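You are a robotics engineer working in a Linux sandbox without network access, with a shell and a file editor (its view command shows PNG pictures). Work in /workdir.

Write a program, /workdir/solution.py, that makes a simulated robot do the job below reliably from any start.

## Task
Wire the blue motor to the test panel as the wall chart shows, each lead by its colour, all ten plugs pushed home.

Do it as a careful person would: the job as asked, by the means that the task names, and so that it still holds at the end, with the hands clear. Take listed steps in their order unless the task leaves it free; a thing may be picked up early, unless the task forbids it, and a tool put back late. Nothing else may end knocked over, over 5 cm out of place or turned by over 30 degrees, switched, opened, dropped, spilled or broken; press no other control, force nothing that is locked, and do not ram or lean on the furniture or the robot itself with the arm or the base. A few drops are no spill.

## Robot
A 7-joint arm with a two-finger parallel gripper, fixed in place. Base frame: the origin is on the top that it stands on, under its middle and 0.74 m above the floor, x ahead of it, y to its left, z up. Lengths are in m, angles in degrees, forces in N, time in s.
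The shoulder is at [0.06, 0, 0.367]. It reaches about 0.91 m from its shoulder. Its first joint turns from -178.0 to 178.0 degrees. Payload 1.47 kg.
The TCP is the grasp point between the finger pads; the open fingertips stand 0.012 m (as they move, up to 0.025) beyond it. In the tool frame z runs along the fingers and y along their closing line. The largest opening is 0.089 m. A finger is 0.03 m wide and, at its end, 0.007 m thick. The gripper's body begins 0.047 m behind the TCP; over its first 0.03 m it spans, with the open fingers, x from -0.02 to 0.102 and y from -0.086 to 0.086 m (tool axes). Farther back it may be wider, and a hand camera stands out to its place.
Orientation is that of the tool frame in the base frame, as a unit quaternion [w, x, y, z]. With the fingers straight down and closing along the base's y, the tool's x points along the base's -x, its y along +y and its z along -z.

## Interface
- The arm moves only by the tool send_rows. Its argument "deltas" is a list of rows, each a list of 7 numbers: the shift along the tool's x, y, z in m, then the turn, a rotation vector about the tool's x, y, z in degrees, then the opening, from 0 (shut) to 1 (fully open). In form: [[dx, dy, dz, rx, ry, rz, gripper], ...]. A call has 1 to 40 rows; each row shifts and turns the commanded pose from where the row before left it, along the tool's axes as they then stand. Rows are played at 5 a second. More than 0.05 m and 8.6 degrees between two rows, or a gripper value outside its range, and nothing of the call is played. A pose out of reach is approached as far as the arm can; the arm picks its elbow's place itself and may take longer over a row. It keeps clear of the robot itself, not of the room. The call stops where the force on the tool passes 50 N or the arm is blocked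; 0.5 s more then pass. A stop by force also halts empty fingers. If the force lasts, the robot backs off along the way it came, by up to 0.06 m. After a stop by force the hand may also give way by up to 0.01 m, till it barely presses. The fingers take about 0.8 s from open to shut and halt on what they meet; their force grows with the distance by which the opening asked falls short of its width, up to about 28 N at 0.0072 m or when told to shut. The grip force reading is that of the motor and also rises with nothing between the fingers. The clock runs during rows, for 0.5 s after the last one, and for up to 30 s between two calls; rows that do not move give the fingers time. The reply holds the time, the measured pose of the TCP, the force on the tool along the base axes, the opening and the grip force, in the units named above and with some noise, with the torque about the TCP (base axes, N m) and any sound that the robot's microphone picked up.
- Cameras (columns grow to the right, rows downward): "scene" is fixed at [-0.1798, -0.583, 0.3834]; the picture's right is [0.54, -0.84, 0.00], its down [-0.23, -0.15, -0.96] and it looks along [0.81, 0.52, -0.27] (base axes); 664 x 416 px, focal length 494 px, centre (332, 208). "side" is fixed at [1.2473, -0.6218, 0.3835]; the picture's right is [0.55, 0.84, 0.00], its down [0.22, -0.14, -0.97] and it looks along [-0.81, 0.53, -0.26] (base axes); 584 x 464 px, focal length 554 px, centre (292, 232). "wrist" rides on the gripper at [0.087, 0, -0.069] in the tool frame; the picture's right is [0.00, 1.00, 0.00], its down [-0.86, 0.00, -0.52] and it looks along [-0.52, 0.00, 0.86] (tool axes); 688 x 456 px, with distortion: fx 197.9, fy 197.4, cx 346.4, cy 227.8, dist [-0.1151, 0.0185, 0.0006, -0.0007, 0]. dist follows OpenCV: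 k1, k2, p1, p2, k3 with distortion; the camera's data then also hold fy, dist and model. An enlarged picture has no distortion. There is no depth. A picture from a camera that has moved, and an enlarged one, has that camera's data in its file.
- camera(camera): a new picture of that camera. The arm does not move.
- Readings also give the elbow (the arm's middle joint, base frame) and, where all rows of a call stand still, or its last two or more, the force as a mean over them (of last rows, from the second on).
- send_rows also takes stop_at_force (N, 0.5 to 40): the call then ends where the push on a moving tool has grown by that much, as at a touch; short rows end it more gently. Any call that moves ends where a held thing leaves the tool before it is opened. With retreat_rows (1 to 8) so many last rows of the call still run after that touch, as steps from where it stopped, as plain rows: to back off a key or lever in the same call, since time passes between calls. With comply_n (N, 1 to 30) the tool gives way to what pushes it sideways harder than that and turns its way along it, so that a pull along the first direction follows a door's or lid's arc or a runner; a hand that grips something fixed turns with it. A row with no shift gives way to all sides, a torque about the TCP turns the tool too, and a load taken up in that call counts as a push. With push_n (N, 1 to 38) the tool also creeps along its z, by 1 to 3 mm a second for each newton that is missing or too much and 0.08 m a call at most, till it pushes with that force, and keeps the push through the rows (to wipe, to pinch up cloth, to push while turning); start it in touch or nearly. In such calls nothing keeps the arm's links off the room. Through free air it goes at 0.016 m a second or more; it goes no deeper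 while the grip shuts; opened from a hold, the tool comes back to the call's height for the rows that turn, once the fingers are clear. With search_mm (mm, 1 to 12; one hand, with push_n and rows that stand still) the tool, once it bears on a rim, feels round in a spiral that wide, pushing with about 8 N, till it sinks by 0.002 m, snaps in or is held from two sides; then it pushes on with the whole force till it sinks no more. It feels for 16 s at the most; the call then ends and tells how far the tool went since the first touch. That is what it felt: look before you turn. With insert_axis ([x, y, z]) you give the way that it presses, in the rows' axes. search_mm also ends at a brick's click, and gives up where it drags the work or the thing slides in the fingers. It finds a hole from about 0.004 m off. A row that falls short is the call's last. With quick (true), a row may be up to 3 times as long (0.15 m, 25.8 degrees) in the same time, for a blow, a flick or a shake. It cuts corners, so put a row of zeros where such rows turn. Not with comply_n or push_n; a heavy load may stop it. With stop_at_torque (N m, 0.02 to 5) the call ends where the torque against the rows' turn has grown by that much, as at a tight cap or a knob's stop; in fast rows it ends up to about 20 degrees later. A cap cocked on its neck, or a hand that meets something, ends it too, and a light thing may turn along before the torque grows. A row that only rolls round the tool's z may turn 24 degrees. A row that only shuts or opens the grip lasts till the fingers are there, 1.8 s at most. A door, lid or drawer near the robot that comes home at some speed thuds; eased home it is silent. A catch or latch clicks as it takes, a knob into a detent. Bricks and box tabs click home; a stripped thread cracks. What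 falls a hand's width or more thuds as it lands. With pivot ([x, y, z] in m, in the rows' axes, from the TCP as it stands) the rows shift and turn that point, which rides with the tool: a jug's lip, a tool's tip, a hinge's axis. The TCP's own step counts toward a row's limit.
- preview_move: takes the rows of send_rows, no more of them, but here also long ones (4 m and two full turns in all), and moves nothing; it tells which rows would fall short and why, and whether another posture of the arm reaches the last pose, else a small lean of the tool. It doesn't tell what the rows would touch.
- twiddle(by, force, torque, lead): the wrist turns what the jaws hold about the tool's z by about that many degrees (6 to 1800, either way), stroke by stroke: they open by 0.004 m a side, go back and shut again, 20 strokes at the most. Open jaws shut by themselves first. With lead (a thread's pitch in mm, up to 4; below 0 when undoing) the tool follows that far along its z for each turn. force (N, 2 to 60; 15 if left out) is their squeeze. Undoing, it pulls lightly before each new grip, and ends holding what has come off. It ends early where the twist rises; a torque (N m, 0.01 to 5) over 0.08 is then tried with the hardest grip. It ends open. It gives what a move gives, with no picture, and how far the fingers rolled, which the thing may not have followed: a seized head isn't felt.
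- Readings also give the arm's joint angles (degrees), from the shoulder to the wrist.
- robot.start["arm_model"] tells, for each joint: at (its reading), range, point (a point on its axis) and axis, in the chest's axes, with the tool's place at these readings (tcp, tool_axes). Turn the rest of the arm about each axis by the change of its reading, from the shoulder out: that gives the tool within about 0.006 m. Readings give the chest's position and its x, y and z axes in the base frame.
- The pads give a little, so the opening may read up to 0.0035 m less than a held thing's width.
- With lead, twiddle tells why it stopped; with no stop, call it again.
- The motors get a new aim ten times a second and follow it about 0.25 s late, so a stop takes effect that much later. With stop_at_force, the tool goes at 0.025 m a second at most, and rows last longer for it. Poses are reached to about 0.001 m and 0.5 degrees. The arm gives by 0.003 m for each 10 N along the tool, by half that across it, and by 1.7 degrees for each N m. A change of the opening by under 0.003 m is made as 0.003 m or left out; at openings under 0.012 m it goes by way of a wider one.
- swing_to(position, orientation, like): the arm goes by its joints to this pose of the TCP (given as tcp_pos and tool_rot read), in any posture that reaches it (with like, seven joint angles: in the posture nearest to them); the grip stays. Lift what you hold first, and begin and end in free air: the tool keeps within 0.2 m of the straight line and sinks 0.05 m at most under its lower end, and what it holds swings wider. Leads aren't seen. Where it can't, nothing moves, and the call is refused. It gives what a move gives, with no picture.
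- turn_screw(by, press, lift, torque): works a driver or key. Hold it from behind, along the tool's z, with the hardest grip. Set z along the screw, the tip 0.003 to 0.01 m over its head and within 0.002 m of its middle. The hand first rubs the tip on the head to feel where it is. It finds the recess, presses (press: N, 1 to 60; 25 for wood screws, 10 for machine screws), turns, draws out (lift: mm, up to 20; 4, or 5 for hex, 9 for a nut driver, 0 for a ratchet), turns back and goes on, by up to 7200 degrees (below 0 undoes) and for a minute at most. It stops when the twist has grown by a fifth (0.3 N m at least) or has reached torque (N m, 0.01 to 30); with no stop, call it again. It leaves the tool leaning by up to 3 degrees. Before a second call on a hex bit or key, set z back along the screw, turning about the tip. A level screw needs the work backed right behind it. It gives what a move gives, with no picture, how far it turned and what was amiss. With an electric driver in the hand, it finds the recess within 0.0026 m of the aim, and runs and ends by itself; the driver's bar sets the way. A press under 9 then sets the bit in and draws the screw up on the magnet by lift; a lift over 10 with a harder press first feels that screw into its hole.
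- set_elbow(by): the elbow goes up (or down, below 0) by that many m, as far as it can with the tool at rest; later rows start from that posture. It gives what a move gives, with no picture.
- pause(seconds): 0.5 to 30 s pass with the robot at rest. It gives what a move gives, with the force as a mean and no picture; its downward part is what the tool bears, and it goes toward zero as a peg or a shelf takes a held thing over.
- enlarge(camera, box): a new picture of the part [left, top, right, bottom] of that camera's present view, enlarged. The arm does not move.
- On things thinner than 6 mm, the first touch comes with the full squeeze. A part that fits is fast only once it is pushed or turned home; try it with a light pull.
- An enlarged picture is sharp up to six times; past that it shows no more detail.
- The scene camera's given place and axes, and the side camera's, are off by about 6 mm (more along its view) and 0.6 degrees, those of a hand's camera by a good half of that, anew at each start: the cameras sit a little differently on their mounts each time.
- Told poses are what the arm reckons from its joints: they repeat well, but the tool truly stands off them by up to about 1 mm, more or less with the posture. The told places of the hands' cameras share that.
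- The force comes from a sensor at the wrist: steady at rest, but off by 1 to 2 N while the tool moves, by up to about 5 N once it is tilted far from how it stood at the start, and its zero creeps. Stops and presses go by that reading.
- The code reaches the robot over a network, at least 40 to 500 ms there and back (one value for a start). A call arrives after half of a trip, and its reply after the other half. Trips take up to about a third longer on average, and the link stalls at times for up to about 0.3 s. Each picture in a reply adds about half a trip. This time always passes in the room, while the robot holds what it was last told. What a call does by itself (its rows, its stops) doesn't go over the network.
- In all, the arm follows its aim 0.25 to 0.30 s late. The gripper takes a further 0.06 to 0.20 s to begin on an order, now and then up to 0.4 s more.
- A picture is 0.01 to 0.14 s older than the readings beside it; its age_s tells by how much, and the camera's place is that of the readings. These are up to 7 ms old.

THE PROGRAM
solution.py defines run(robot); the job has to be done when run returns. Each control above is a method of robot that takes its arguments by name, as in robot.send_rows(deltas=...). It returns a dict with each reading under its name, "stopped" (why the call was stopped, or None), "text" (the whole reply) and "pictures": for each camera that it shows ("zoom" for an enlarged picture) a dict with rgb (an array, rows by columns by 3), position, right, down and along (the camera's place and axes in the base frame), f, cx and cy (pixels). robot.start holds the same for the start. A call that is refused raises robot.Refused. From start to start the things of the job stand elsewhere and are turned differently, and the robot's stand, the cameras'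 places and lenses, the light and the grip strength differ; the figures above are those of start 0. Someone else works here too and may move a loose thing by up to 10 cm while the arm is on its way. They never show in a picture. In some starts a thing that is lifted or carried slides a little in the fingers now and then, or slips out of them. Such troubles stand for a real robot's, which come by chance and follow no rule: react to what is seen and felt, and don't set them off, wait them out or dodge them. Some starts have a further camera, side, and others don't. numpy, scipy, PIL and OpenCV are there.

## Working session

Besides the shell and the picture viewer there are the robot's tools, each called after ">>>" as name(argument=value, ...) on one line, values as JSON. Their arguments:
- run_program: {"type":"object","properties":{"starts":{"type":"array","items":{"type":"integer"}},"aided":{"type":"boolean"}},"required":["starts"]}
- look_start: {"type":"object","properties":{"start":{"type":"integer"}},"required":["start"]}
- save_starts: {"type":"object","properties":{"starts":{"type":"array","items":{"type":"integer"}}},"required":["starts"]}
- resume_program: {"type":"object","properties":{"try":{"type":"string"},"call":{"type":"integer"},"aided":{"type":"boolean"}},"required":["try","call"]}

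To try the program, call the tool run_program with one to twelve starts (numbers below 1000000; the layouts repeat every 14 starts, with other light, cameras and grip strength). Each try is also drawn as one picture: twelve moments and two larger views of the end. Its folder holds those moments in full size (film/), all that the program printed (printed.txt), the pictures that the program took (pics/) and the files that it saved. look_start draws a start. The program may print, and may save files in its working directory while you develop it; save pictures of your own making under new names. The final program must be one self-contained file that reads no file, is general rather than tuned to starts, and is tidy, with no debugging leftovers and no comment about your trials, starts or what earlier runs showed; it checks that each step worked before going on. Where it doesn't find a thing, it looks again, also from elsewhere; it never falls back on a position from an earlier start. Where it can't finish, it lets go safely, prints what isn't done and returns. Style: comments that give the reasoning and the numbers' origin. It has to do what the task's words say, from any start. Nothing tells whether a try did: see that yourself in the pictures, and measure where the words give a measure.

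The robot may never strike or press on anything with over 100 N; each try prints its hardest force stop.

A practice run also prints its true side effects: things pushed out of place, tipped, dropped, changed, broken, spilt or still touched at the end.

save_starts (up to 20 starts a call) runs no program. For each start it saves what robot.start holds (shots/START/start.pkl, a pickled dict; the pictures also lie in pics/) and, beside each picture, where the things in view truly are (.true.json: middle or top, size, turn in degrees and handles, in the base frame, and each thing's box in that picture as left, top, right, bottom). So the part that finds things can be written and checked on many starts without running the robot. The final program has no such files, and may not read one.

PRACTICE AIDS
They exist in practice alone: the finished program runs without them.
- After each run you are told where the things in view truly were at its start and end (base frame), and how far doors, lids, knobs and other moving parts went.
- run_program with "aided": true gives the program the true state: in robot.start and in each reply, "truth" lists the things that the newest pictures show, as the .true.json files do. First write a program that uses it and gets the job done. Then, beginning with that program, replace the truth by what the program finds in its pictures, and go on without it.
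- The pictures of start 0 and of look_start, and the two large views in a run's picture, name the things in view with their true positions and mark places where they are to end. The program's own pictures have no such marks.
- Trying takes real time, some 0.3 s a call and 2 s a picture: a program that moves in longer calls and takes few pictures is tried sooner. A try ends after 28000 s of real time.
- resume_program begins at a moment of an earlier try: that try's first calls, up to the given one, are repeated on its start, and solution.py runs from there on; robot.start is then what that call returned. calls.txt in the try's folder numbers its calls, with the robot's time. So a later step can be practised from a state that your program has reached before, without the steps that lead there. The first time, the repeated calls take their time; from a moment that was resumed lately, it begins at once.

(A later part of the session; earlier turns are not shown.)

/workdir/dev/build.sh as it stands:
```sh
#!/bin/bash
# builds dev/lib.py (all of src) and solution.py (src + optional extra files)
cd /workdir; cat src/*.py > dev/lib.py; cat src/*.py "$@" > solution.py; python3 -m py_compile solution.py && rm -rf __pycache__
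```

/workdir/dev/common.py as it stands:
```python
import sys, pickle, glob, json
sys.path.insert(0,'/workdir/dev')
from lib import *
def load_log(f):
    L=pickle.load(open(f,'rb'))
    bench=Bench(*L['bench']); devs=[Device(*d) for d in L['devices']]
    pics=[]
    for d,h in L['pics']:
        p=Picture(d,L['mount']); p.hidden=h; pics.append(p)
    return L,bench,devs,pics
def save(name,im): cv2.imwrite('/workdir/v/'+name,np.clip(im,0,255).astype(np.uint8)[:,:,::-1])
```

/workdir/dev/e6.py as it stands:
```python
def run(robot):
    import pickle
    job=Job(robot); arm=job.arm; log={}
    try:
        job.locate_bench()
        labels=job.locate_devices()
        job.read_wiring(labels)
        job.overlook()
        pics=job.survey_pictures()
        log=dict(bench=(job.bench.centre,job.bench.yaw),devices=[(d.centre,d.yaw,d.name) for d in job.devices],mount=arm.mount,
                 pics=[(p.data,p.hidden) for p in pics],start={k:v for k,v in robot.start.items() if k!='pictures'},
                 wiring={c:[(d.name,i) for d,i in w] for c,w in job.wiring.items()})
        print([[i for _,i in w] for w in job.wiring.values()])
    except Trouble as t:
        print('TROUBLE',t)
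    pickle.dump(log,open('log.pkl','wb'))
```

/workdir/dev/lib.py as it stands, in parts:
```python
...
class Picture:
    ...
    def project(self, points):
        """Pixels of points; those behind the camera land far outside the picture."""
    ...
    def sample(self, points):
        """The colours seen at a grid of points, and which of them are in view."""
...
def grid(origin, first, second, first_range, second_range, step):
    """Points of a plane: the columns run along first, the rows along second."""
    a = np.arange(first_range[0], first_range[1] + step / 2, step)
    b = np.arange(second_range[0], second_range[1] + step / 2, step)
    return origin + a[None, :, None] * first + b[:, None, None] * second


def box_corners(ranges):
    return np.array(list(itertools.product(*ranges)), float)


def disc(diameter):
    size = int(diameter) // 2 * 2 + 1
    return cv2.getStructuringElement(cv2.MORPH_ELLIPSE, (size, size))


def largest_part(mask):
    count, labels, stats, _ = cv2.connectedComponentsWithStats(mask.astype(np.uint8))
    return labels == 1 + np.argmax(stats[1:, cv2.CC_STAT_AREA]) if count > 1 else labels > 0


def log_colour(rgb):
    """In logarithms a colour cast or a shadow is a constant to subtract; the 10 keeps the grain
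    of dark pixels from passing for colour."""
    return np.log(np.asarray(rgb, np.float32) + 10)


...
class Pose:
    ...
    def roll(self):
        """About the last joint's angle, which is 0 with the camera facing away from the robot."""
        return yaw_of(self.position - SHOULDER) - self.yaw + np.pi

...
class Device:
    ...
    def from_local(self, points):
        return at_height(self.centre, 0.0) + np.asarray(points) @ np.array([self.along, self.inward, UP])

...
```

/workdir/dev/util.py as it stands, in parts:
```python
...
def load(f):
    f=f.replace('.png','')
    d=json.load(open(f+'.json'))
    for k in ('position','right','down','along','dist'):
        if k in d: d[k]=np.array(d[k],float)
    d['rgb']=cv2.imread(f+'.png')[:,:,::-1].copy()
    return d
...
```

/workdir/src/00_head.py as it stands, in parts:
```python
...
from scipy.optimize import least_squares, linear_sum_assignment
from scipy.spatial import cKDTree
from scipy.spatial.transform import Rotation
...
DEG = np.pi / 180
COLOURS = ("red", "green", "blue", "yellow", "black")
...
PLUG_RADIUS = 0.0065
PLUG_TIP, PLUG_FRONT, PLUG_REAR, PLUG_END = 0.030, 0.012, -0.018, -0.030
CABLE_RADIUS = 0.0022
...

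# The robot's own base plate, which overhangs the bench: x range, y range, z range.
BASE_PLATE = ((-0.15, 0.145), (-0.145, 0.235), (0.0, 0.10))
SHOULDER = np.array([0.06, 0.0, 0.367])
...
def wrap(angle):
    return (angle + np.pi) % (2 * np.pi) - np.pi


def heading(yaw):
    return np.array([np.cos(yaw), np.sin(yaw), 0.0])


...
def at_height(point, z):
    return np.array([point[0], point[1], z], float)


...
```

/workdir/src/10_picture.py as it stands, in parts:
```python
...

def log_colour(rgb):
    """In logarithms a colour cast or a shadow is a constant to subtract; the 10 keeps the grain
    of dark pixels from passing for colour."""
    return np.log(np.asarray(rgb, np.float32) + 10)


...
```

View /workdir/v/a.png

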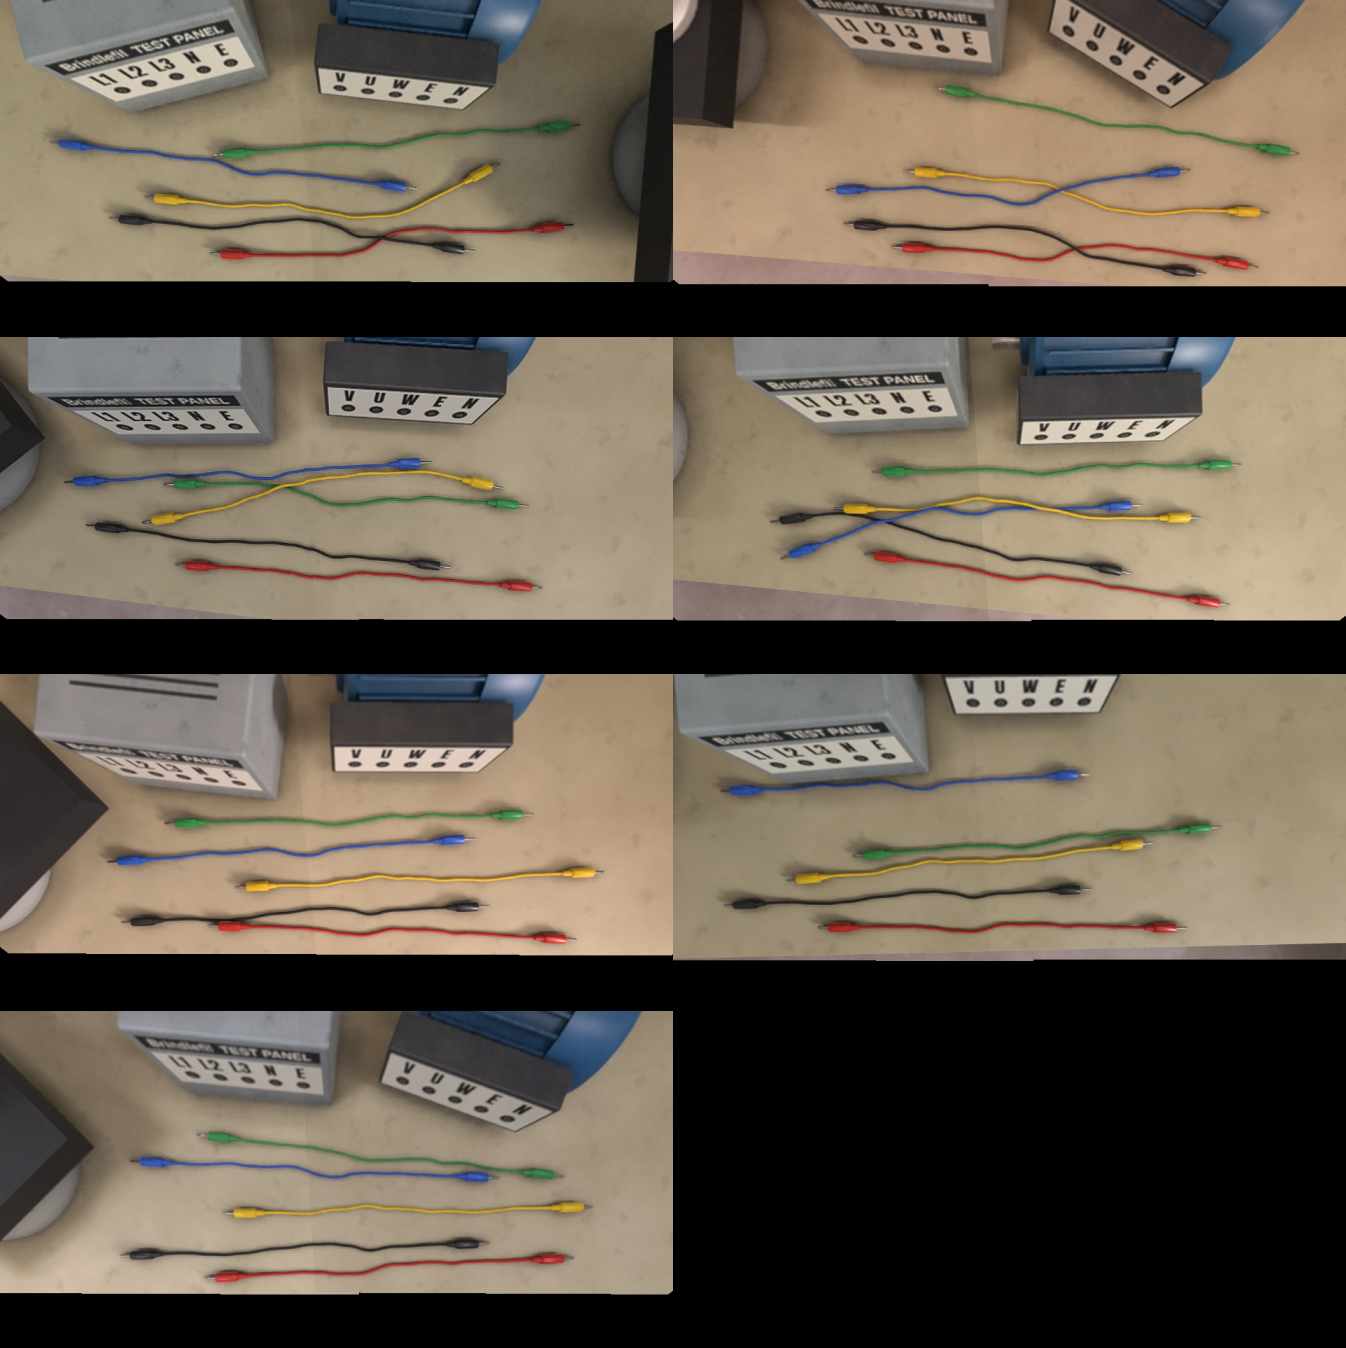

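```bash
cd /workdir; cat > src/60_leads.py <<'E'
# ------------------------------------------------------------------------------------ the leads

@dataclass
class Plug:
    """A plug that lies on the bench; yaw is where its pin points."""
    colour: str
    centre: np.ndarray
    yaw: float
    likeness: float = 1.0

    def point(self, ahead):
        return self.centre + ahead * heading(self.yaw)


def plug_silhouette(ahead, aside, slant):
    """Which points of the level through a plug's axis its coloured part covers, for a camera whose
    rays go slant (ahead, aside) for each unit that they fall."""
    covered = np.zeros(np.broadcast(ahead, aside).shape, bool)
    for rise in np.linspace(-0.95, 0.95, 11) * PLUG_RADIUS:
        radius = np.interp(ahead - rise * slant[0], [PLUG_END, PLUG_REAR, PLUG_REAR + 1e-4, PLUG_FRONT],
                           [0.0030, 0.0052, PLUG_RADIUS, PLUG_RADIUS], left=0, right=0)
        covered |= np.hypot(aside - rise * slant[1], rise) < radius
    return covered


def lead_colours(contrast):
    """For each colour how much a pixel is of it: 1 at the middle of a cable, 0 on the bench.
    contrast is the pixel's log colour less the bench's, and the divisors are half way to the leads'."""
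    red, green, blue = np.moveaxis(contrast, -1, 0)
    scores = np.stack([(red - np.maximum(green, blue)) / 0.45,
                       np.minimum(green - red, 2 * (green - blue)) / 0.40,
                       np.minimum(blue - green, (blue - red) / 1.5) / 0.45,
                       np.minimum(green - blue, 1.5 * (red - blue)) / 0.45])
    black = np.minimum(-contrast.max(axis=-1) / 0.55, 2 - scores.max(axis=0) / 0.85)
    scores = np.concatenate([scores, black[None]])
    scores[scores < scores.max(axis=0)] = 0
    return np.clip(scores - 0.5, 0, 1)


class LeadMap:
    """A part of the bench as seen from above, on the level of a lying plug's axis. Its columns run
    towards yaw and its rows to the left of that. solids are the corners of what hides the bench."""

    def __init__(self, pictures, solids, origin, yaw, ranges, step):
        self.step, self.camera = step, pictures[0].position
        self.directions = np.array([heading(yaw), heading(yaw + np.pi / 2)])
        self.points = grid(at_height(origin, PLUG_RADIUS), *self.directions, *ranges, step)
        self.seen = np.zeros(self.points.shape[:2], bool)
        self.top = np.zeros_like(self.seen)
        self.shares = np.zeros((len(COLOURS), *self.seen.shape), np.float32)
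        for picture in pictures:
            for corners in solids:
                picture.hidden |= picture.outline(corners)
            colours, seen = picture.sample(self.points)
            if seen.sum() * step ** 2 < 0.002:
                continue
            ground, top = self._ground(colours, seen)
            contrast = log_colour(cv2.GaussianBlur(colours, (0, 0), 0.6)) - ground
            self.shares[:, seen] = lead_colours(contrast)[:, seen]
            self.seen |= seen
            self.top |= top
        # The bench top is convex, so what it encloses belongs to it, seen or not.
        outline = np.zeros(self.seen.shape, np.uint8)
        if self.top.any():
            cv2.fillConvexPoly(outline, cv2.convexHull(cv2.findNonZero(self.top.astype(np.uint8))), 1)
        self.top = outline > 0
        self.inside = cv2.distanceTransform(np.pad(outline, 1), cv2.DIST_L2, 3)[1:-1, 1:-1] * step
        self.shares[:4] *= cv2.dilate(outline, disc(0.05 / step))
        self.shares[4] *= self.inside > 0.002
        self.masks = {colour: self._tidy(share > 0.5) for colour, share in zip(COLOURS, self.shares)}
        self.occupied = np.any(list(self.masks.values()), axis=0)

    def _ground(self, colours, seen):
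        """The bench's own log colour at each pixel, shadows included, and where the bench is."""
        shrink = 0.002 / self.step
        small = cv2.resize(colours, None, fx=1 / shrink, fy=1 / shrink, interpolation=cv2.INTER_NEAREST)
        known = cv2.resize(seen.astype(np.uint8), small.shape[1::-1], interpolation=cv2.INTER_NEAREST) > 0
        logs = log_colour(small)
        tint = logs - logs.mean(axis=2, keepdims=True)
        lighter = known & (logs.mean(axis=2) >= np.percentile(logs.mean(axis=2)[known], 40))
        bare = known & (np.linalg.norm(tint - np.median(tint[lighter], axis=0), axis=2) < 0.075)
        # Leads are left out, and so are the lines of shadow beside them.
        light = np.where(bare, logs.mean(axis=2), 0).astype(np.float32)
        bare &= light > cv2.dilate(light, disc(9)) - 0.22
        weight = cv2.GaussianBlur(bare.astype(np.float32), (0, 0), 5)
        ground = cv2.GaussianBlur(logs * bare[..., None], (0, 0), 5) + 1e-3 * np.median(logs[lighter], axis=0)
        ground /= weight[..., None] + 1e-3
        wide = cv2.morphologyEx(bare.astype(np.uint8), cv2.MORPH_OPEN, disc(5))
        top = largest_part(cv2.dilate(wide, disc(15))) & (wide > 0)
        size = colours.shape[1::-1]
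        return cv2.resize(ground, size), cv2.resize(top.astype(np.uint8), size, interpolation=cv2.INTER_NEAREST) > 0

    def _tidy(self, mask):
        """Drops what is thinner than a cable or shorter than 0.01 m, and fills in the gleams."""
        mask = cv2.morphologyEx(mask.astype(np.uint8), cv2.MORPH_CLOSE, disc(0.003 / self.step))
        mask = cv2.morphologyEx(mask, cv2.MORPH_OPEN, disc(0.0025 / self.step))
        _, parts, stats, _ = cv2.connectedComponentsWithStats(mask)
        return (mask > 0) & (stats[:, cv2.CC_STAT_AREA] * self.step ** 2 > 0.01 * 2 * CABLE_RADIUS)[parts]

    def read(self, layer, points):
        """A layer's values at a grid of points; 0 beyond the map."""
        pixels = ((points - self.points[0, 0]) @ self.directions.T / self.step).astype(np.float32)
        pixels = pixels.reshape(-1, pixels.shape[-2] if pixels.ndim > 1 else 1, 2)
        return cv2.remap(np.asarray(layer, np.float32), pixels, None, cv2.INTER_LINEAR).reshape(points.shape[:-1])

    def plugs(self, colour):
        """The plugs of a colour, likeliest first: thick places that have a plug's outline."""
        mask = self.masks[colour]
        thick = cv2.morphologyEx(mask.astype(np.uint8), cv2.MORPH_OPEN, disc(0.0085 / self.step))
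        count, parts = cv2.connectedComponents(thick)
        # Another lead or a hidden place may be covering the plug, so it counts neither way.
        evidence = np.where(mask, 1.0, np.where(self.occupied | ~self.seen, 0.0, -1.0)).astype(np.float32)
        evidence = cv2.GaussianBlur(evidence, (0, 0), 0.8)
        fits = [self._fit(colour, evidence, self.points[parts == i].mean(axis=0)) for i in range(1, count)]
        found = []
        for plug in sorted(fits, key=lambda plug: -plug.likeness):
            if plug.likeness > 0.5 and all(np.linalg.norm(plug.centre - other.centre) > 0.012 for other in found):
                found.append(plug)
        return found

    def _fit(self, colour, evidence, centre):
        plug = Plug(colour, centre, 0.0)
        for yaws, step, reach in ((np.arange(-180, 180, 10), 0.001, 0.016), (np.arange(-8, 9), self.step, 0.003)):
            fits = [self._match(plug, plug.yaw + yaw * DEG, evidence, step, reach) for yaw in yaws]
            plug = max(fits, key=lambda fit: fit.likeness)
        return plug

    def _match(self, plug, yaw, evidence, step, reach):
        """The best place for a plug that points towards yaw. Its likeness is 1 if its outline is
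        full of its colour and a band round the body is bare."""
        frame = np.array([heading(yaw), heading(yaw + np.pi / 2)])
        ray = plug.centre - self.camera
        ahead, aside = np.arange(-0.036, 0.024, step), np.arange(-0.013, 0.0131, step)
        covered = plug_silhouette(ahead[None], aside[:, None], frame @ ray / -ray[2])
        band = (cv2.dilate(covered.astype(np.uint8), disc(0.008 / step)) > 0) & ~covered & (ahead > PLUG_END + 0.004)
        template = (covered / covered.sum() - band / band.sum()).astype(np.float32) / 2
        shifts = np.arange(-round(reach / step), round(reach / step) + 1) * step
        patch = grid(plug.centre, *frame, (ahead[0] + shifts[0], ahead[-1] + shifts[-1]),
                     (aside[0] + shifts[0], aside[-1] + shifts[-1]), step)
        scores = cv2.matchTemplate(self.read(evidence, patch), template, cv2.TM_CCORR)
        row, column = np.unravel_index(np.argmax(scores), scores.shape)
        return Plug(plug.colour, plug.centre + np.array([shifts[column], shifts[row]]) @ frame, wrap(yaw),
                    float(scores[row, column]))

    def cable(self, colour, start):
        """The lead's middle line, a point every 0.005 m, from its point nearest to start to its
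        farthest. It jumps the gaps where other leads cross it. None if hardly any of it is seen."""
        pixels = self.points[self.masks[colour]]
        if len(pixels) * self.step ** 2 < 0.03 * 2 * CABLE_RADIUS:
            return None
        nodes = np.unique(np.round(pixels / 0.003), axis=0) * 0.003
        gaps = cKDTree(nodes).sparse_distance_matrix(cKDTree(nodes), 0.04).tocsr()
        _, groups = connected_components(gaps)
        main = np.flatnonzero(groups == np.bincount(groups).argmax())
        first = main[np.argmin(np.linalg.norm(nodes[main] - start, axis=1))]
        # A jump costs more than its length, so that the line keeps to the cable where it can.
        gaps.data *= 1 + np.clip(gaps.data / 0.005 - 1, 0, 3)
        costs, previous = dijkstra(gaps, indices=first, return_predecessors=True)
        chain = [main[np.argmax(costs[main])]]
        while chain[-1] != first:
            chain.append(previous[chain[-1]])
        line = resampled(nodes[chain[::-1]], 0.005)
        if len(line) < 6:
            return None
        near = cKDTree(pixels).query_ball_point(line, 0.006)
        line = np.array([pixels[found].mean(axis=0) if found else point for point, found in zip(line, near)])
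        return resampled(ndimage.gaussian_filter1d(line, 1.0, axis=0, mode="nearest"), 0.005)


def resampled(line, step):
    lengths = np.r_[0, np.cumsum(np.linalg.norm(np.diff(line, axis=0), axis=1))]
    return np.column_stack([np.interp(np.arange(0, lengths[-1] + 1e-9, step), lengths, column) for column in line.T])


E
sed -i 's/^from scipy.spatial import cKDTree/from scipy.sparse.csgraph import connected_components, dijkstra\nfrom scipy.spatial import cKDTree/' src/00_head.py
dev/build.sh dev/e6.py
cat >> dev/common.py <<'E'
PAL={'red':(255,0,0),'green':(0,255,0),'blue':(0,80,255),'yellow':(255,255,0),'black':(255,0,255)}
def draw_map(m,pics,plugs=(),lines=()):
    im=np.zeros(m.points.shape)
    for p in pics:
        c,s=p.sample(m.points); im[s]=c[s]
    im[~m.top]*=0.5
    for c,k in m.masks.items(): im[k]=0.3*im[k]+0.7*np.array(PAL[c])
    im=np.ascontiguousarray(np.clip(im,0,255).astype(np.uint8))
    px=lambda p: tuple(int(round(v)) for v in (p-m.points[0,0])@m.directions.T/m.step)
    for l in lines:
        if l is not None:
            for p in l: cv2.circle(im,px(p),0,(255,255,255),-1)
    for p in plugs:
        cv2.arrowedLine(im,px(p.centre),px(p.point(0.03)),(0,255,255),1,tipLength=0.3)
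    return im[::-1]
E
cat > dev/t2.py <<'E'
from common import *
import time
ims=[]
for f in sorted(glob.glob('runs/009_start*/log.pkl')):
    L,bench,devs,pics=load_log(f)
    n=int(f.split('start')[1].split('/')[0])
    truth=[t for g in glob.glob(f'shots/{n}/pics/*.true.json') for t in json.load(open(g))['things']]
    solids=[d.from_local(box_corners(b)) for d in devs for b in d.boxes]+[box_corners(BASE_PLATE)]
    t0=time.time()
    m=LeadMap(pics,solids,bench.centre,bench.yaw-np.pi/2,((-0.48,0.48),(-0.22,0.26)),0.001)
    t1=time.time()
    plugs=[];lines=[];s=''
    for c in COLOURS:
        ps=m.plugs(c); plugs+=ps
        lines.append(m.cable(c,ps[0].point(0.012) if ps else bench.centre))
        tr=np.array([t['centre'] for t in truth if t['name']==c+' plug'])
        s+=f' {c[:3]}:'+','.join(f'{p.likeness:.2f}/{np.linalg.norm((tr-p.centre)[:,:2],axis=1).min()*1000:.1f}' for p in ps)+f' L{len(lines[-1])*5}'
    print(n,f'{t1-t0:.2f} {time.time()-t1:.2f}',s)
    ims.append(cv2.resize(draw_map(m,pics,plugs,lines),None,fx=0.75,fy=0.75,interpolation=cv2.INTER_AREA))
ims.append(ims[0]*0)
save('a.png',np.vstack([np.hstack(ims[i:i+2]) for i in range(0,8,2)]))
E
python3 dev/t2.py
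```

```text
1 0.24 0.38  red:0.85/2.0,0.73/1.9 L490 gre:0.84/2.3,0.83/1.9 L495 blu:0.84/5.3,0.84/1.7 L495 yel:0.85/3.1,0.82/1.1 L495 bla:0.70/3.4,0.59/22.5 L490
14 0.20 0.41  red:0.83/2.2,0.82/2.5 L495 gre:0.83/4.0,0.83/1.0 L235 blu:0.84/3.3,0.83/2.0 L495 yel:0.84/2.9,0.83/1.3 L490 bla:0.69/1.9,0.57/26.2,0.54/8.7 L495
2 0.18 0.36  red:0.85/0.8,0.85/1.5 L490 gre:0.84/2.4,0.81/0.9 L490 blu:0.79/2.4,0.63/19.2 L490 yel:0.83/1.1,0.81/1.8 L490 bla:0.76/1.1 L490
3 0.18 0.35  red:0.84/0.6,0.71/1.9 L490 gre:0.84/0.5,0.79/2.8 L495 blu:0.84/1.5,0.83/1.3 L350 yel:0.82/2.5,0.70/0.9 L490 bla:0.82/1.0,0.57/20.4 L490
5 0.18 0.42  red:0.64/0.5,0.57/2.9 L495 gre:0.84/0.5,0.74/2.3 L490 blu:0.83/2.0,0.76/0.9 L495 yel:0.83/3.2,0.83/0.9 L490 bla:0.69/1.5,0.61/18.7 L490
6 0.18 0.36  red:0.75/0.9,0.61/2.4 L490 gre:0.84/0.8,0.73/2.2 L495 blu:0.84/0.6,0.83/2.3 L490 yel:0.82/0.4,0.78/1.3 L490 bla:0.72/0.3,0.62/4.1 L490
7 0.18 0.41  red:0.83/2.9,0.79/1.3 L495 gre:0.84/1.7,0.82/0.5 L70 blu:0.83/1.4,0.70/2.4 L325 yel:0.84/0.6,0.83/2.8 L495 bla:0.68/0.4,0.56/2.4,0.55/21.9 L495
```

View /workdir/v/a.png

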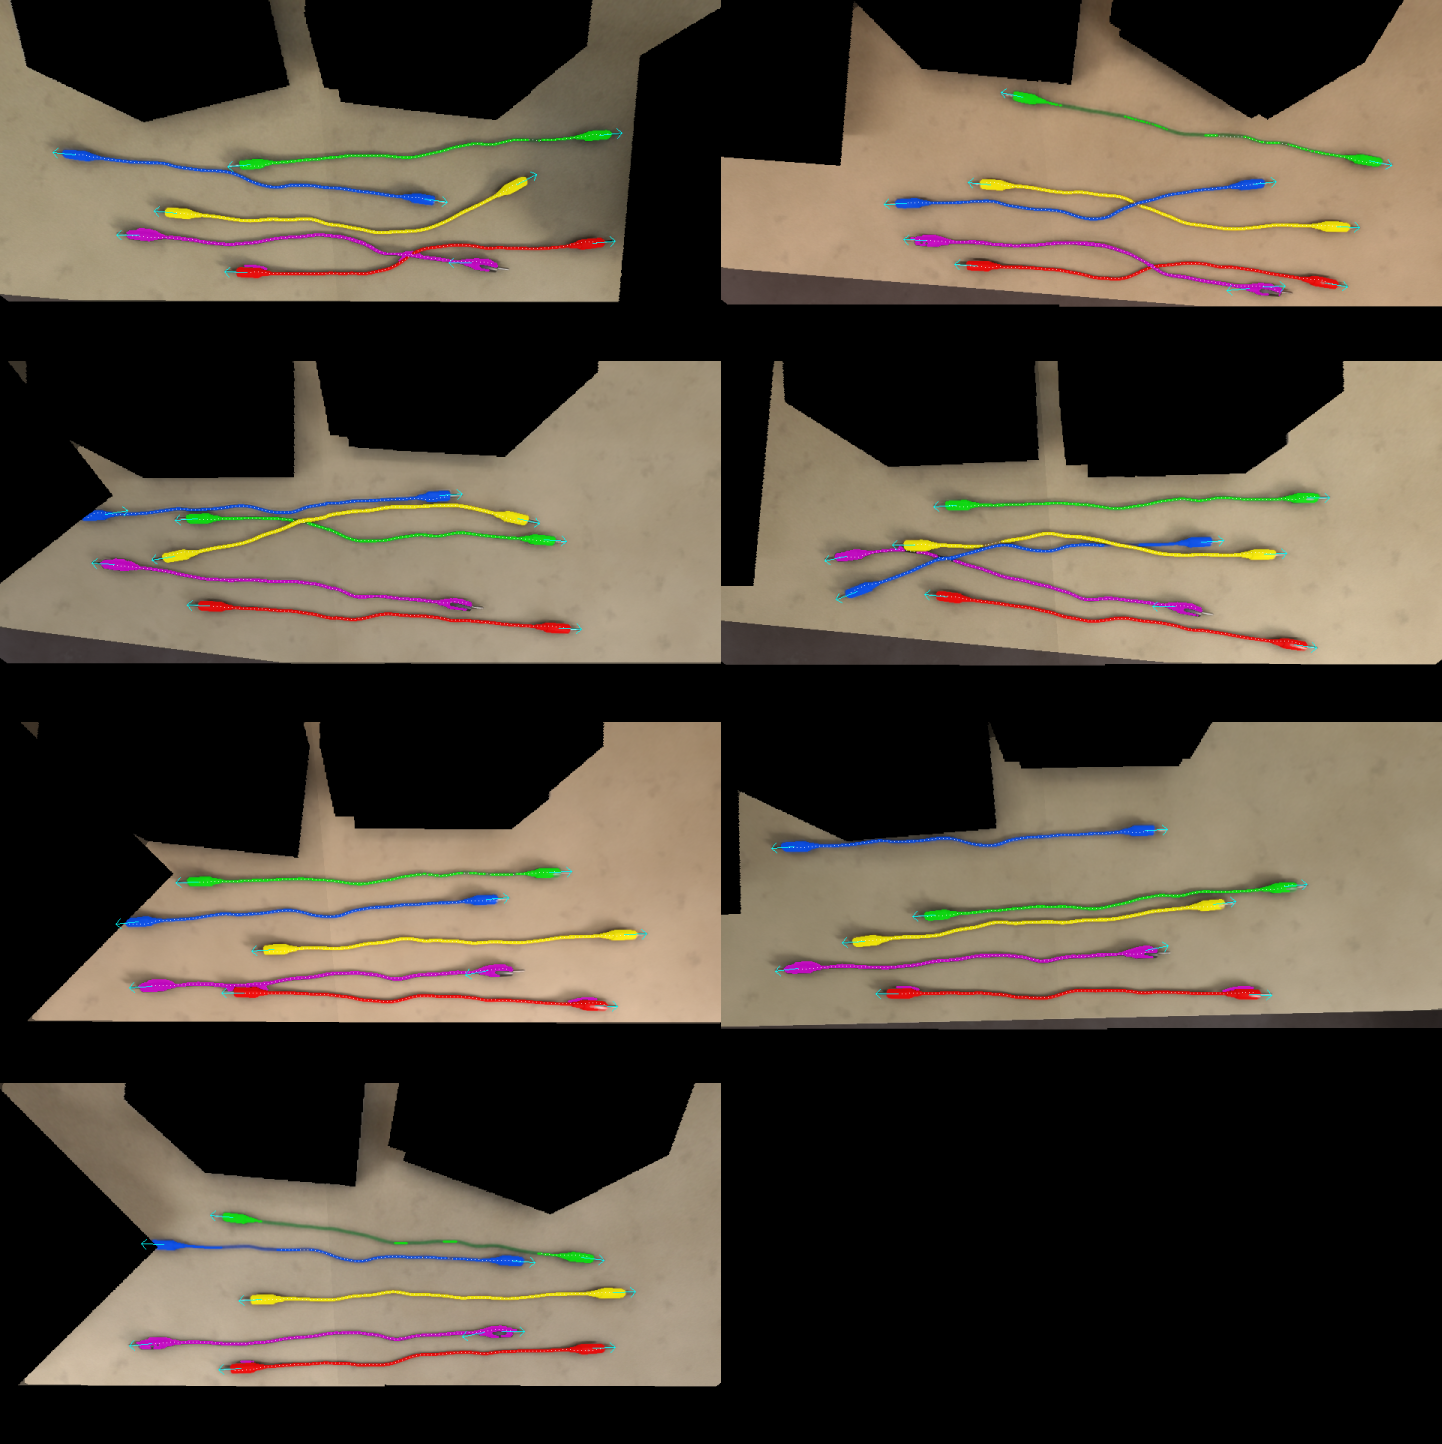

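```bash
cd /workdir; cat > dev/t3.py <<'E'
from common import *
rows=[]
for f in sorted(glob.glob('runs/009_start*/log.pkl')):
    L,bench,devs,pics=load_log(f)
    n=int(f.split('start')[1].split('/')[0])
    truth=[t for g in glob.glob(f'shots/{n}/pics/*.true.json') for t in json.load(open(g))['things']]
    tr=np.unique(np.array([t['centre'] for t in truth if t['name']=='black plug']),axis=0)
    row=[]
    for c in tr[:2]:
        pts=grid(at_height(c,0.0065),bench.along,-bench.inward,(-0.045,0.045),(-0.02,0.02),0.0003)
        im=np.zeros(pts.shape)
        for p in pics:
            cc,s=p.sample(pts); im[s]=cc[s]
        lg=log_colour(im); con=lg-np.median(lg.reshape(-1,3),axis=0)
        row+=[im,np.dstack([128+300*(con[...,2]-con[...,0])]*3)]
    rows.append(np.hstack(row))
    # cable-centre contrasts
    solids=[d.from_local(box_corners(b)) for d in devs for b in d.boxes]
    m=LeadMap(pics,solids,bench.centre,bench.yaw-np.pi/2,((-0.48,0.48),(-0.22,0.26)),0.001)
    im=np.zeros(m.points.shape,np.float32); g=im.copy()
    for p in pics:
        cc,s=p.sample(m.points); im[s]=cc[s]; g[s]=m._ground(cc,s)[0][s]
    con=log_colour(im)-g
    s=''
    for c in COLOURS:
        ps=m.plugs(c); l=m.cable(c,ps[0].point(0.012) if ps else bench.centre)[10:-10]
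        if len(l)==0: continue
        v=np.stack([m.read(con[...,k],l[None])[0] for k in range(3)],1)
        s+=f' {c[:3]}{np.round(np.median(v,0),2)}'
    print(n,np.round(np.exp(np.median(g[m.top&m.seen],0))-10),s)
save('a.png',np.vstack(rows))
E
python3 dev/t3.py
```

```text
1 [151. 138. 111.]  red[-0.02 -1.06 -0.99] gre[-0.76 -0.11 -0.42] blu[-1.   -0.56  0.2 ] yel[ 0.19  0.08 -0.95] bla[-1.23 -1.19 -1.05]
14 [177. 148. 116.]  red[ 0.02 -1.04 -0.98] gre[-0.77 -0.22 -0.52] blu[-0.98 -0.55  0.19] yel[ 0.22  0.11 -0.76] bla[-1.2  -1.17 -1.03]
2 [157. 143. 120.]  red[ 0.03 -1.04 -0.97] gre[-0.82 -0.1  -0.43] blu[-0.92 -0.48  0.24] yel[ 0.31  0.21 -0.61] bla[-1.18 -1.13 -0.97]
3 [171. 155. 126.]  red[ 0.01 -1.03 -0.96] gre[-0.75 -0.12 -0.43] blu[-0.91 -0.45  0.29] yel[ 0.28  0.18 -0.69] bla[-1.2  -1.16 -1.01]
5 [183. 157. 129.]  red[-0.02 -1.07 -1.  ] gre[-0.77 -0.14 -0.46] blu[-0.98 -0.55  0.18] yel[ 0.17  0.07 -0.86] bla[-1.2  -1.13 -0.95]
6 [153. 140. 113.]  red[-0.03 -1.12 -1.05] gre[-0.81 -0.12 -0.43] blu[-0.85 -0.54  0.15] yel[ 0.24  0.14 -0.77] bla[-1.25 -1.22 -1.09]
7 [162. 148. 126.]  red[ 0.   -1.07 -1.02] blu[-0.87 -0.54  0.16] yel[ 0.2   0.09 -0.84] bla[-1.2  -1.18 -1.04]
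```

View /workdir/v/a.png

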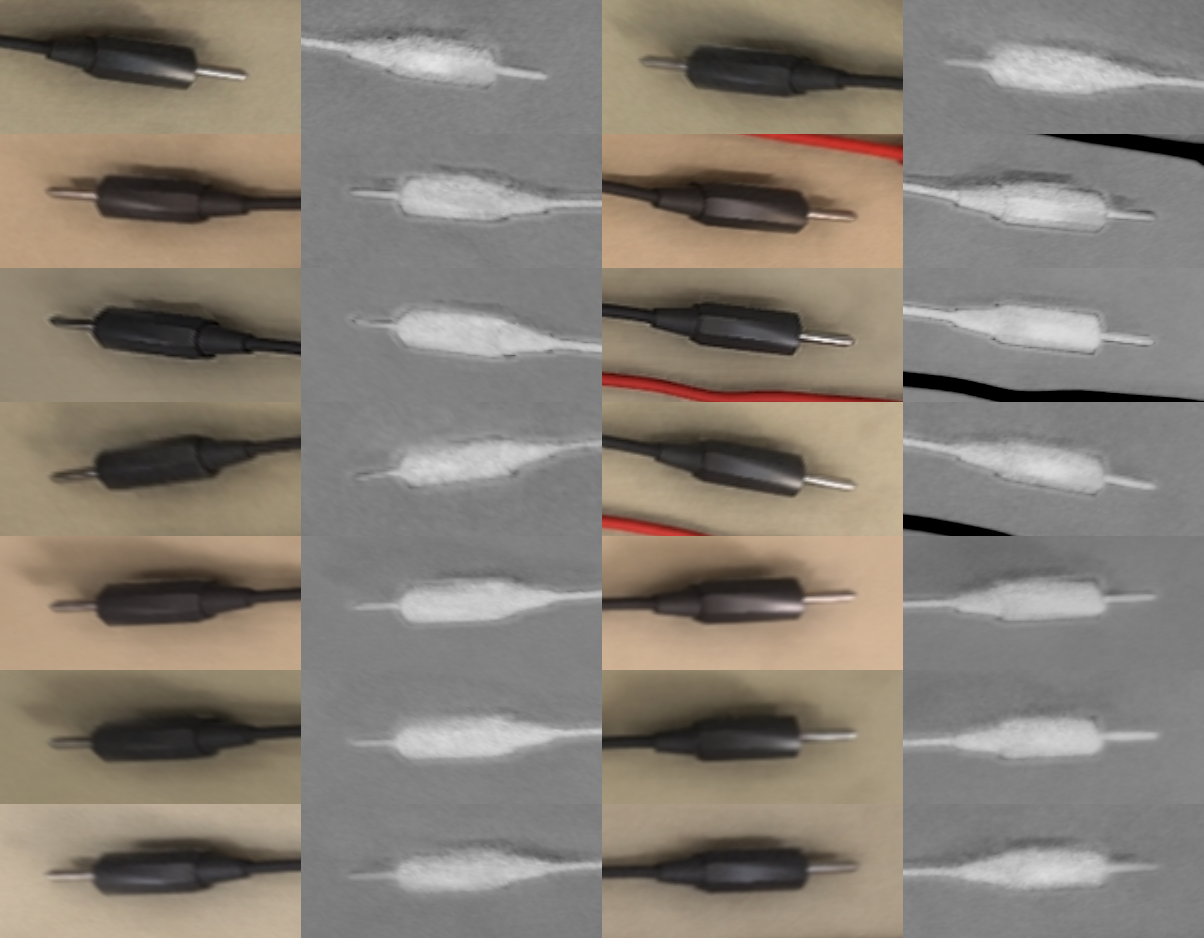

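```bash
cd /workdir; cat > dev/t3.py <<'E'
from common import *
rows=[];sc=[]
for f in sorted(glob.glob('runs/009_start*/log.pkl')):
    L,bench,devs,pics=load_log(f)
    n=int(f.split('start')[1].split('/')[0])
    truth=[t for g in glob.glob(f'shots/{n}/pics/*.true.json') for t in json.load(open(g))['things']]
    tr=np.unique(np.array([t['centre'] for t in truth if t['name']=='black plug']),axis=0)
    row=[]; S=np.zeros((200,190),np.float32)
    for c in tr[:2]:
        pts=grid(at_height(c,0.0065),bench.along,-bench.inward,(-0.045,0.045),(-0.015,0.015),0.0003)
        im=np.zeros(pts.shape)
        for p in pics:
            cc,s=p.sample(pts); im[s]=cc[s]
        im=cv2.GaussianBlur(im,(0,0),1.5)
        lg=np.log(im+1); con=lg-np.median(lg.reshape(-1,3),axis=0)
        dark=-con.mean(2); neu=con[...,2]-con[...,0]
        np.add.at(S,(np.clip((0.7-neu)*200,0,199).astype(int),np.clip((dark+0.3)*90,0,189).astype(int)),1)
        score=(neu+0.12*dark)/0.3
        row+=[im,np.dstack([np.clip(score*128,0,255)]*2+[(score>1)*255])]
    rows.append(np.hstack(row)); S=np.log1p(S)*60; S[140]=128; S[:,27]=128; S[:,117]=128;S[100]=60; sc.append(np.dstack([S]*3))
a=np.vstack(rows); b=np.hstack(sc); w=max(a.shape[1],b.shape[1])
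save('a.png',np.vstack([np.pad(x,((0,0),(0,w-x.shape[1]),(0,0))) for x in (a,b)]))
E
python3 dev/t3.py
```

```text
(no output)
```

View /workdir/v/a.png

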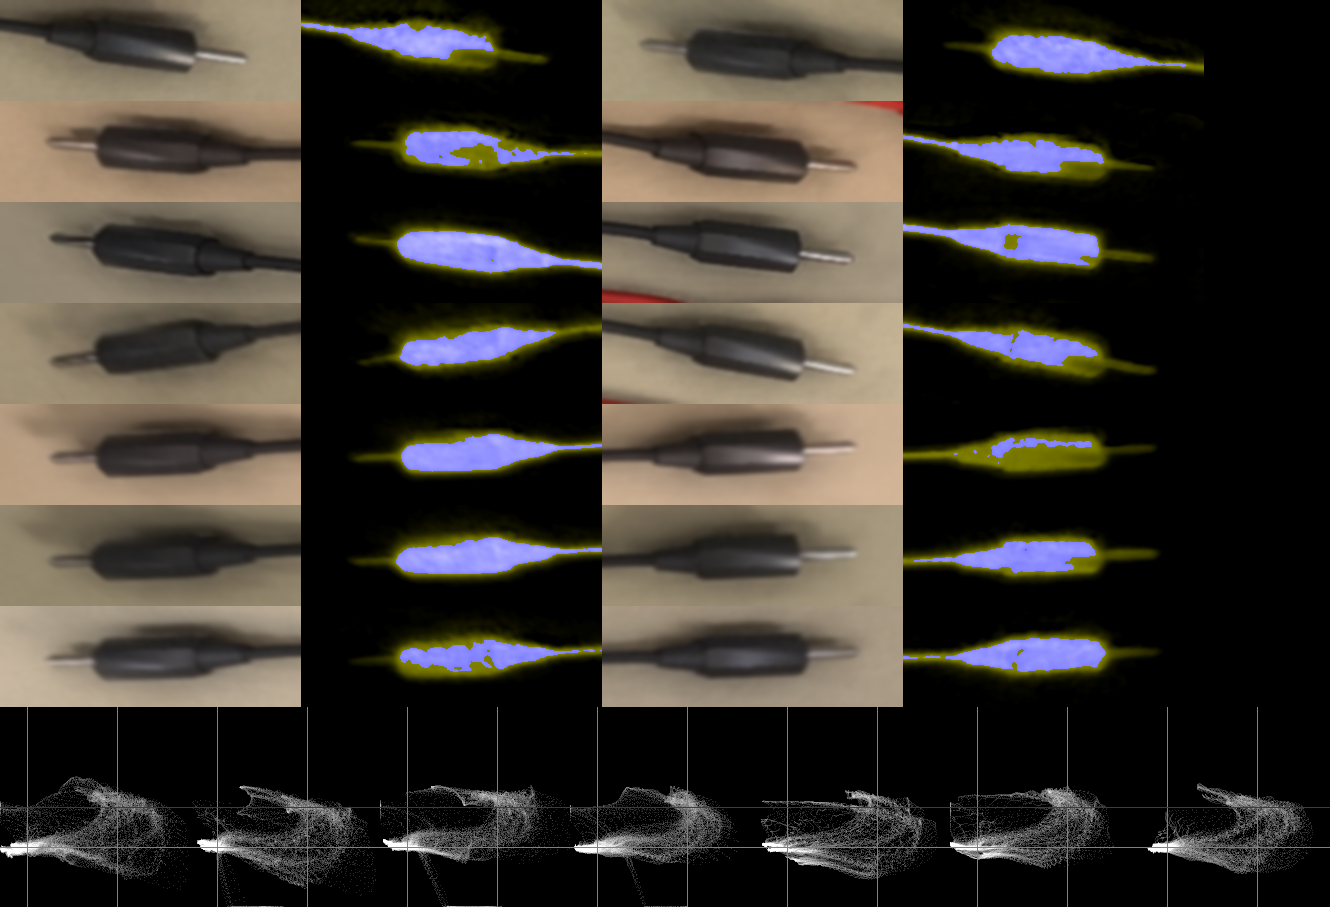

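```bash
cd /workdir; cat > dev/t4.py <<'E'
from common import *
ims=[]
for n,k in ((2,0),(5,0),(1,1),(14,0)):
    L,bench,devs,pics=load_log(f'runs/009_start{n}/log.pkl')
    p=pics[k]; im=p.rgb.copy()
    def poly(P,col):
        P=np.concatenate([np.linspace(a,b,30) for a,b in zip(P,np.roll(P,-1,0))])
        for q in p.project(P):
            if abs(q).max()<3000: cv2.circle(im,tuple(int(v) for v in q),1,col,-1)
    for z,col in ((0.10,(255,0,0)),(0.07,(0,255,0))):
        poly(np.array([[-0.15,-0.14,z],[0.14,-0.14,z],[0.14,0.23,z],[-0.15,0.23,z]]),col)
    a=np.linspace(0,2*np.pi,20,endpoint=False)
    poly(np.c_[0.16*np.cos(a),0.16*np.sin(a),a*0],(0,255,255))
    ims.append(cv2.resize(im,(688,450)))
save('a.png',np.vstack([np.hstack(ims[:2]),np.hstack(ims[2:])]))
E
python3 dev/t4.py
```

```text
(no output)
```

View /workdir/v/a.png

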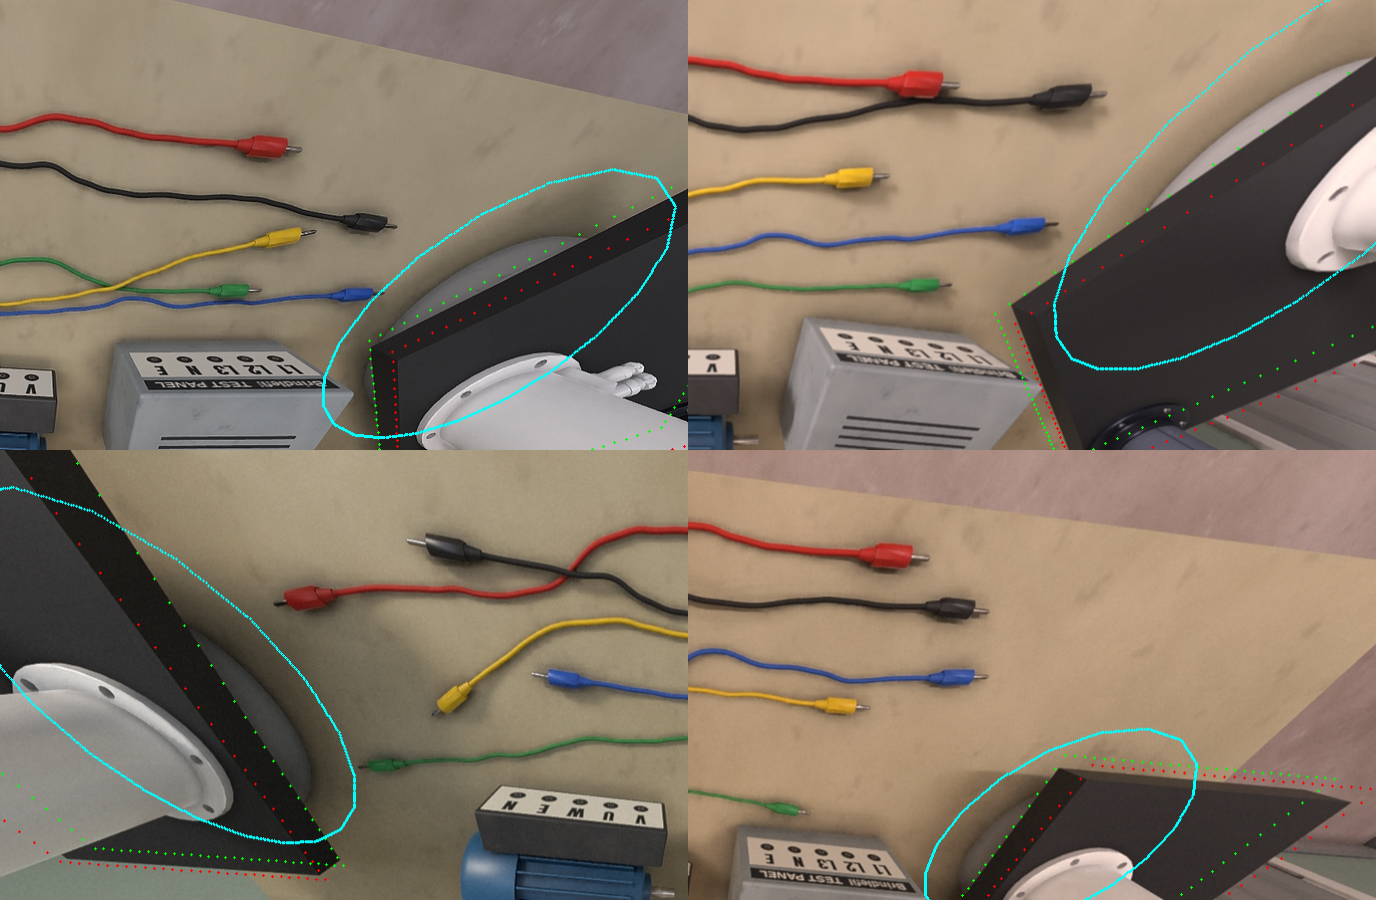

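```bash
cd /workdir; python3 - <<'E'
s=open('src/60_leads.py').read()
a=s.index('def lead_colours'); b=s.index('class LeadMap')
s=s[:a]+'''def lead_colours(contrast):
    """For each colour how much a pixel is of it: 0 on the bench, 1 where it is half lead, as
    measured on cables. contrast is the pixel's log colour less the bench's. A shadow on the bench
    gets warmer as it deepens, which tells it from black plastic, gleams and all."""
    red, green, blue = np.moveaxis(contrast, -1, 0)
    dark = -contrast.mean(axis=-1)
    return np.stack([(red - np.maximum(green, blue)) / 0.42,
                     np.minimum((green - red) / 0.25, (green - blue) / 0.10),
                     np.minimum((blue - green) / 0.33, (blue - red) / 0.50),
                     np.minimum((green - blue) / 0.42, (red - blue) / 0.42),
                     np.minimum((blue - red + 0.12 * dark) / 0.18, 0.6 + dark / 0.6)])


'''+s[b:]
a=s.index('        self.shares = np.zeros'); b=s.index('    def _ground')
s=s[:a]+'''        scores = np.zeros((len(COLOURS), *self.seen.shape), np.float32)
        for picture in pictures:
            for corners in solids:
                picture.hidden |= picture.outline(corners)
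            colours, seen = picture.sample(self.points)
            if seen.sum() * step ** 2 < 0.002:
                continue
            ground, top = self._ground(colours, seen)
            contrast = log_colour(cv2.GaussianBlur(colours, (0, 0), 0.0005 / step)) - ground
            scores[:, seen] = lead_colours(contrast)[:, seen]
            self.seen |= seen
            self.top |= top
        # The bench top is convex, so what it encloses belongs to it, seen or not.
        top = np.zeros(self.seen.shape, np.uint8)
        if self.top.any():
            cv2.fillConvexPoly(top, cv2.convexHull(cv2.findNonZero(self.top.astype(np.uint8))), 1)
        self.top = top > 0
        self.inside = ndimage.distance_transform_edt(np.pad(top, 1))[1:-1, 1:-1] * step
        near_top = ndimage.distance_transform_edt(~self.top) * step < 0.025
        self.bare = self.seen & (scores[:4].max(axis=0) < 0.5) & (scores[4] < 0.6)
        best = scores[:4].argmax(axis=0)
        self.masks = {colour: self._tidy((scores[i] > 1) & (best == i) & near_top) for i, colour in enumerate(COLOURS[:4])}
        coloured = np.any(list(self.masks.values()), axis=0)
        # The blurred rim of a blue or green lead has the tint of a black one.
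        rims = cv2.dilate(coloured.astype(np.uint8), disc(0.004 / step)) > 0
        self.masks["black"] = self._tidy((scores[4] > 1) & ~rims & (self.inside > 0.002))
        self.occupied = coloured | self.masks["black"]

'''+s[b:]
s=s.replace('''        """Drops what is thinner than a cable or shorter than 0.01 m, and fills in the gleams."""
        mask = cv2.morphologyEx(mask.astype(np.uint8), cv2.MORPH_CLOSE, disc(0.003 / self.step))
        mask = cv2.morphologyEx(mask, cv2.MORPH_OPEN, disc(0.0025 / self.step))
''','''        """Fills in gleams, and drops what is thinner than a cable, shorter than 0.01 m or far
        thicker than two plugs."""
        mask = cv2.morphologyEx(mask.astype(np.uint8), cv2.MORPH_CLOSE, disc(0.003 / self.step))
        mask = cv2.morphologyEx(mask, cv2.MORPH_OPEN, disc(0.002 / self.step))
        core = ndimage.distance_transform_edt(mask) * self.step > 0.017
        if core.any():
            mask[ndimage.distance_transform_edt(~core) * self.step < 0.028] = 0
''')
s=s.replace('''        thick = cv2.morphologyEx(mask.astype(np.uint8), cv2.MORPH_OPEN, disc(0.0085 / self.step))
''','''        thick = cv2.morphologyEx(mask.astype(np.uint8), cv2.MORPH_OPEN, disc(0.008 / self.step))
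''')
s=s.replace('''        # Another lead or a hidden place may be covering the plug, so it counts neither way.
        evidence = np.where(mask, 1.0, np.where(self.occupied | ~self.seen, 0.0, -1.0)).astype(np.float32)
''','''        # A gleam, another lead or a hidden place may be part of the plug, so it counts neither way.
        evidence = np.where(mask, 1.0, np.where(self.bare, -1.0, 0.0)).astype(np.float32)
''')
s=s.replace('''        template = (covered''','''        band &= (ahead < PLUG_FRONT) | (np.abs(aside[:, None]) > 0.003)
        template = (covered''')
open('src/60_leads.py','w').write(s)
s=open('src/10_picture.py').read()
s=s.replace('''the 10 keeps the grain
    of dark pixels from passing for colour."""
    return np.log(np.asarray(rgb, np.float32) + 10)''','''the floor keeps the
    grain of dark pixels from passing for colour."""
    return np.log(np.asarray(rgb, np.float32) + floor)''').replace('def log_colour(rgb):','def log_colour(rgb, floor=10):')
open('src/10_picture.py','w').write(s)
s=open('src/60_leads.py').read()
s=s.replace('0.0005 / step)) - ground','0.0005 / step), 1) - ground').replace('logs = log_colour(small)','logs = log_colour(small, 1)')
open('src/60_leads.py','w').write(s)
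s=open('src/00_head.py').read()
s=s.replace('''# The robot's own base plate, which overhangs the bench: x range, y range, z range.
BASE_PLATE = ((-0.15, 0.145), (-0.145, 0.235), (0.0, 0.10))''','''# The robot's own base plate, which overhangs the bench (ranges of x, y and z), and its round foot.
BASE_PLATE = ((-0.15, 0.143), (-0.143, 0.232), (0.068, 0.10))
FOOT_RADIUS = 0.128''')
open('src/00_head.py','w').write(s)
E
dev/build.sh dev/e6.py
sed -i 's/+\[box_corners(BASE_PLATE)\]/+[box_corners(BASE_PLATE),np.array([at_height(FOOT_RADIUS*heading(a),z) for a in np.arange(0,6.28,0.26) for z in (0,0.02)])]/' dev/t2.py; python3 dev/t2.py
```

```text
1 0.26 0.37  red:0.80/1.9,0.79/1.6 L490 gre:0.74/2.1,0.70/3.2 L490 blu:0.64/6.3,0.62/0.5 L495 yel:0.78/3.6,0.73/1.4 L495 bla:0.82/4.4,0.78/2.1 L495
14 0.22 0.35  red:0.80/2.4,0.79/2.1 L495 gre:0.82/4.7,0.78/1.0 L495 blu:0.72/2.8,0.70/2.9 L495 yel:0.77/3.5,0.75/1.2 L490 bla:0.80/1.7,0.79/2.1 L40
2 0.23 0.36  red:0.82/1.3,0.80/0.6 L490 gre:0.77/2.2,0.64/0.7 L490 blu:0.65/2.3,0.58/2.8 L490 yel:0.77/1.1,0.71/1.6 L490 bla:0.82/2.4,0.82/0.6 L490
3 0.21 0.35  red:0.79/0.4,0.76/2.4 L490 gre:0.73/3.4,0.72/1.3 L495 blu:0.67/1.9,0.63/2.4 L495 yel:0.76/2.7,0.59/18.4 L490 bla:0.81/1.8,0.80/1.1 L330
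5 0.21 0.35  red:0.70/1.8,0.63/0.9 L490 gre:0.76/2.5,0.74/1.0 L490 blu:0.69/2.6,0.68/1.4 L495 yel:0.78/2.9,0.76/1.0 L490 bla:0.81/0.7,0.80/1.6 L170
6 0.23 0.36  red:0.78/0.9,0.74/1.3 L490 gre:0.75/3.3,0.74/0.3 L490 blu:0.59/20.4,0.58/16.4 L450 yel:0.74/0.8,0.73/0.4 L495 bla:0.82/0.4,0.81/0.2 L490
7 0.21 0.36  red:0.80/2.4,0.80/1.3 L495 gre:0.78/1.1,0.78/2.2 L495 blu:0.66/2.5,0.65/1.5 L495 yel:0.78/0.9,0.77/2.4 L495 bla:0.82/1.8,0.81/1.4 L235
```

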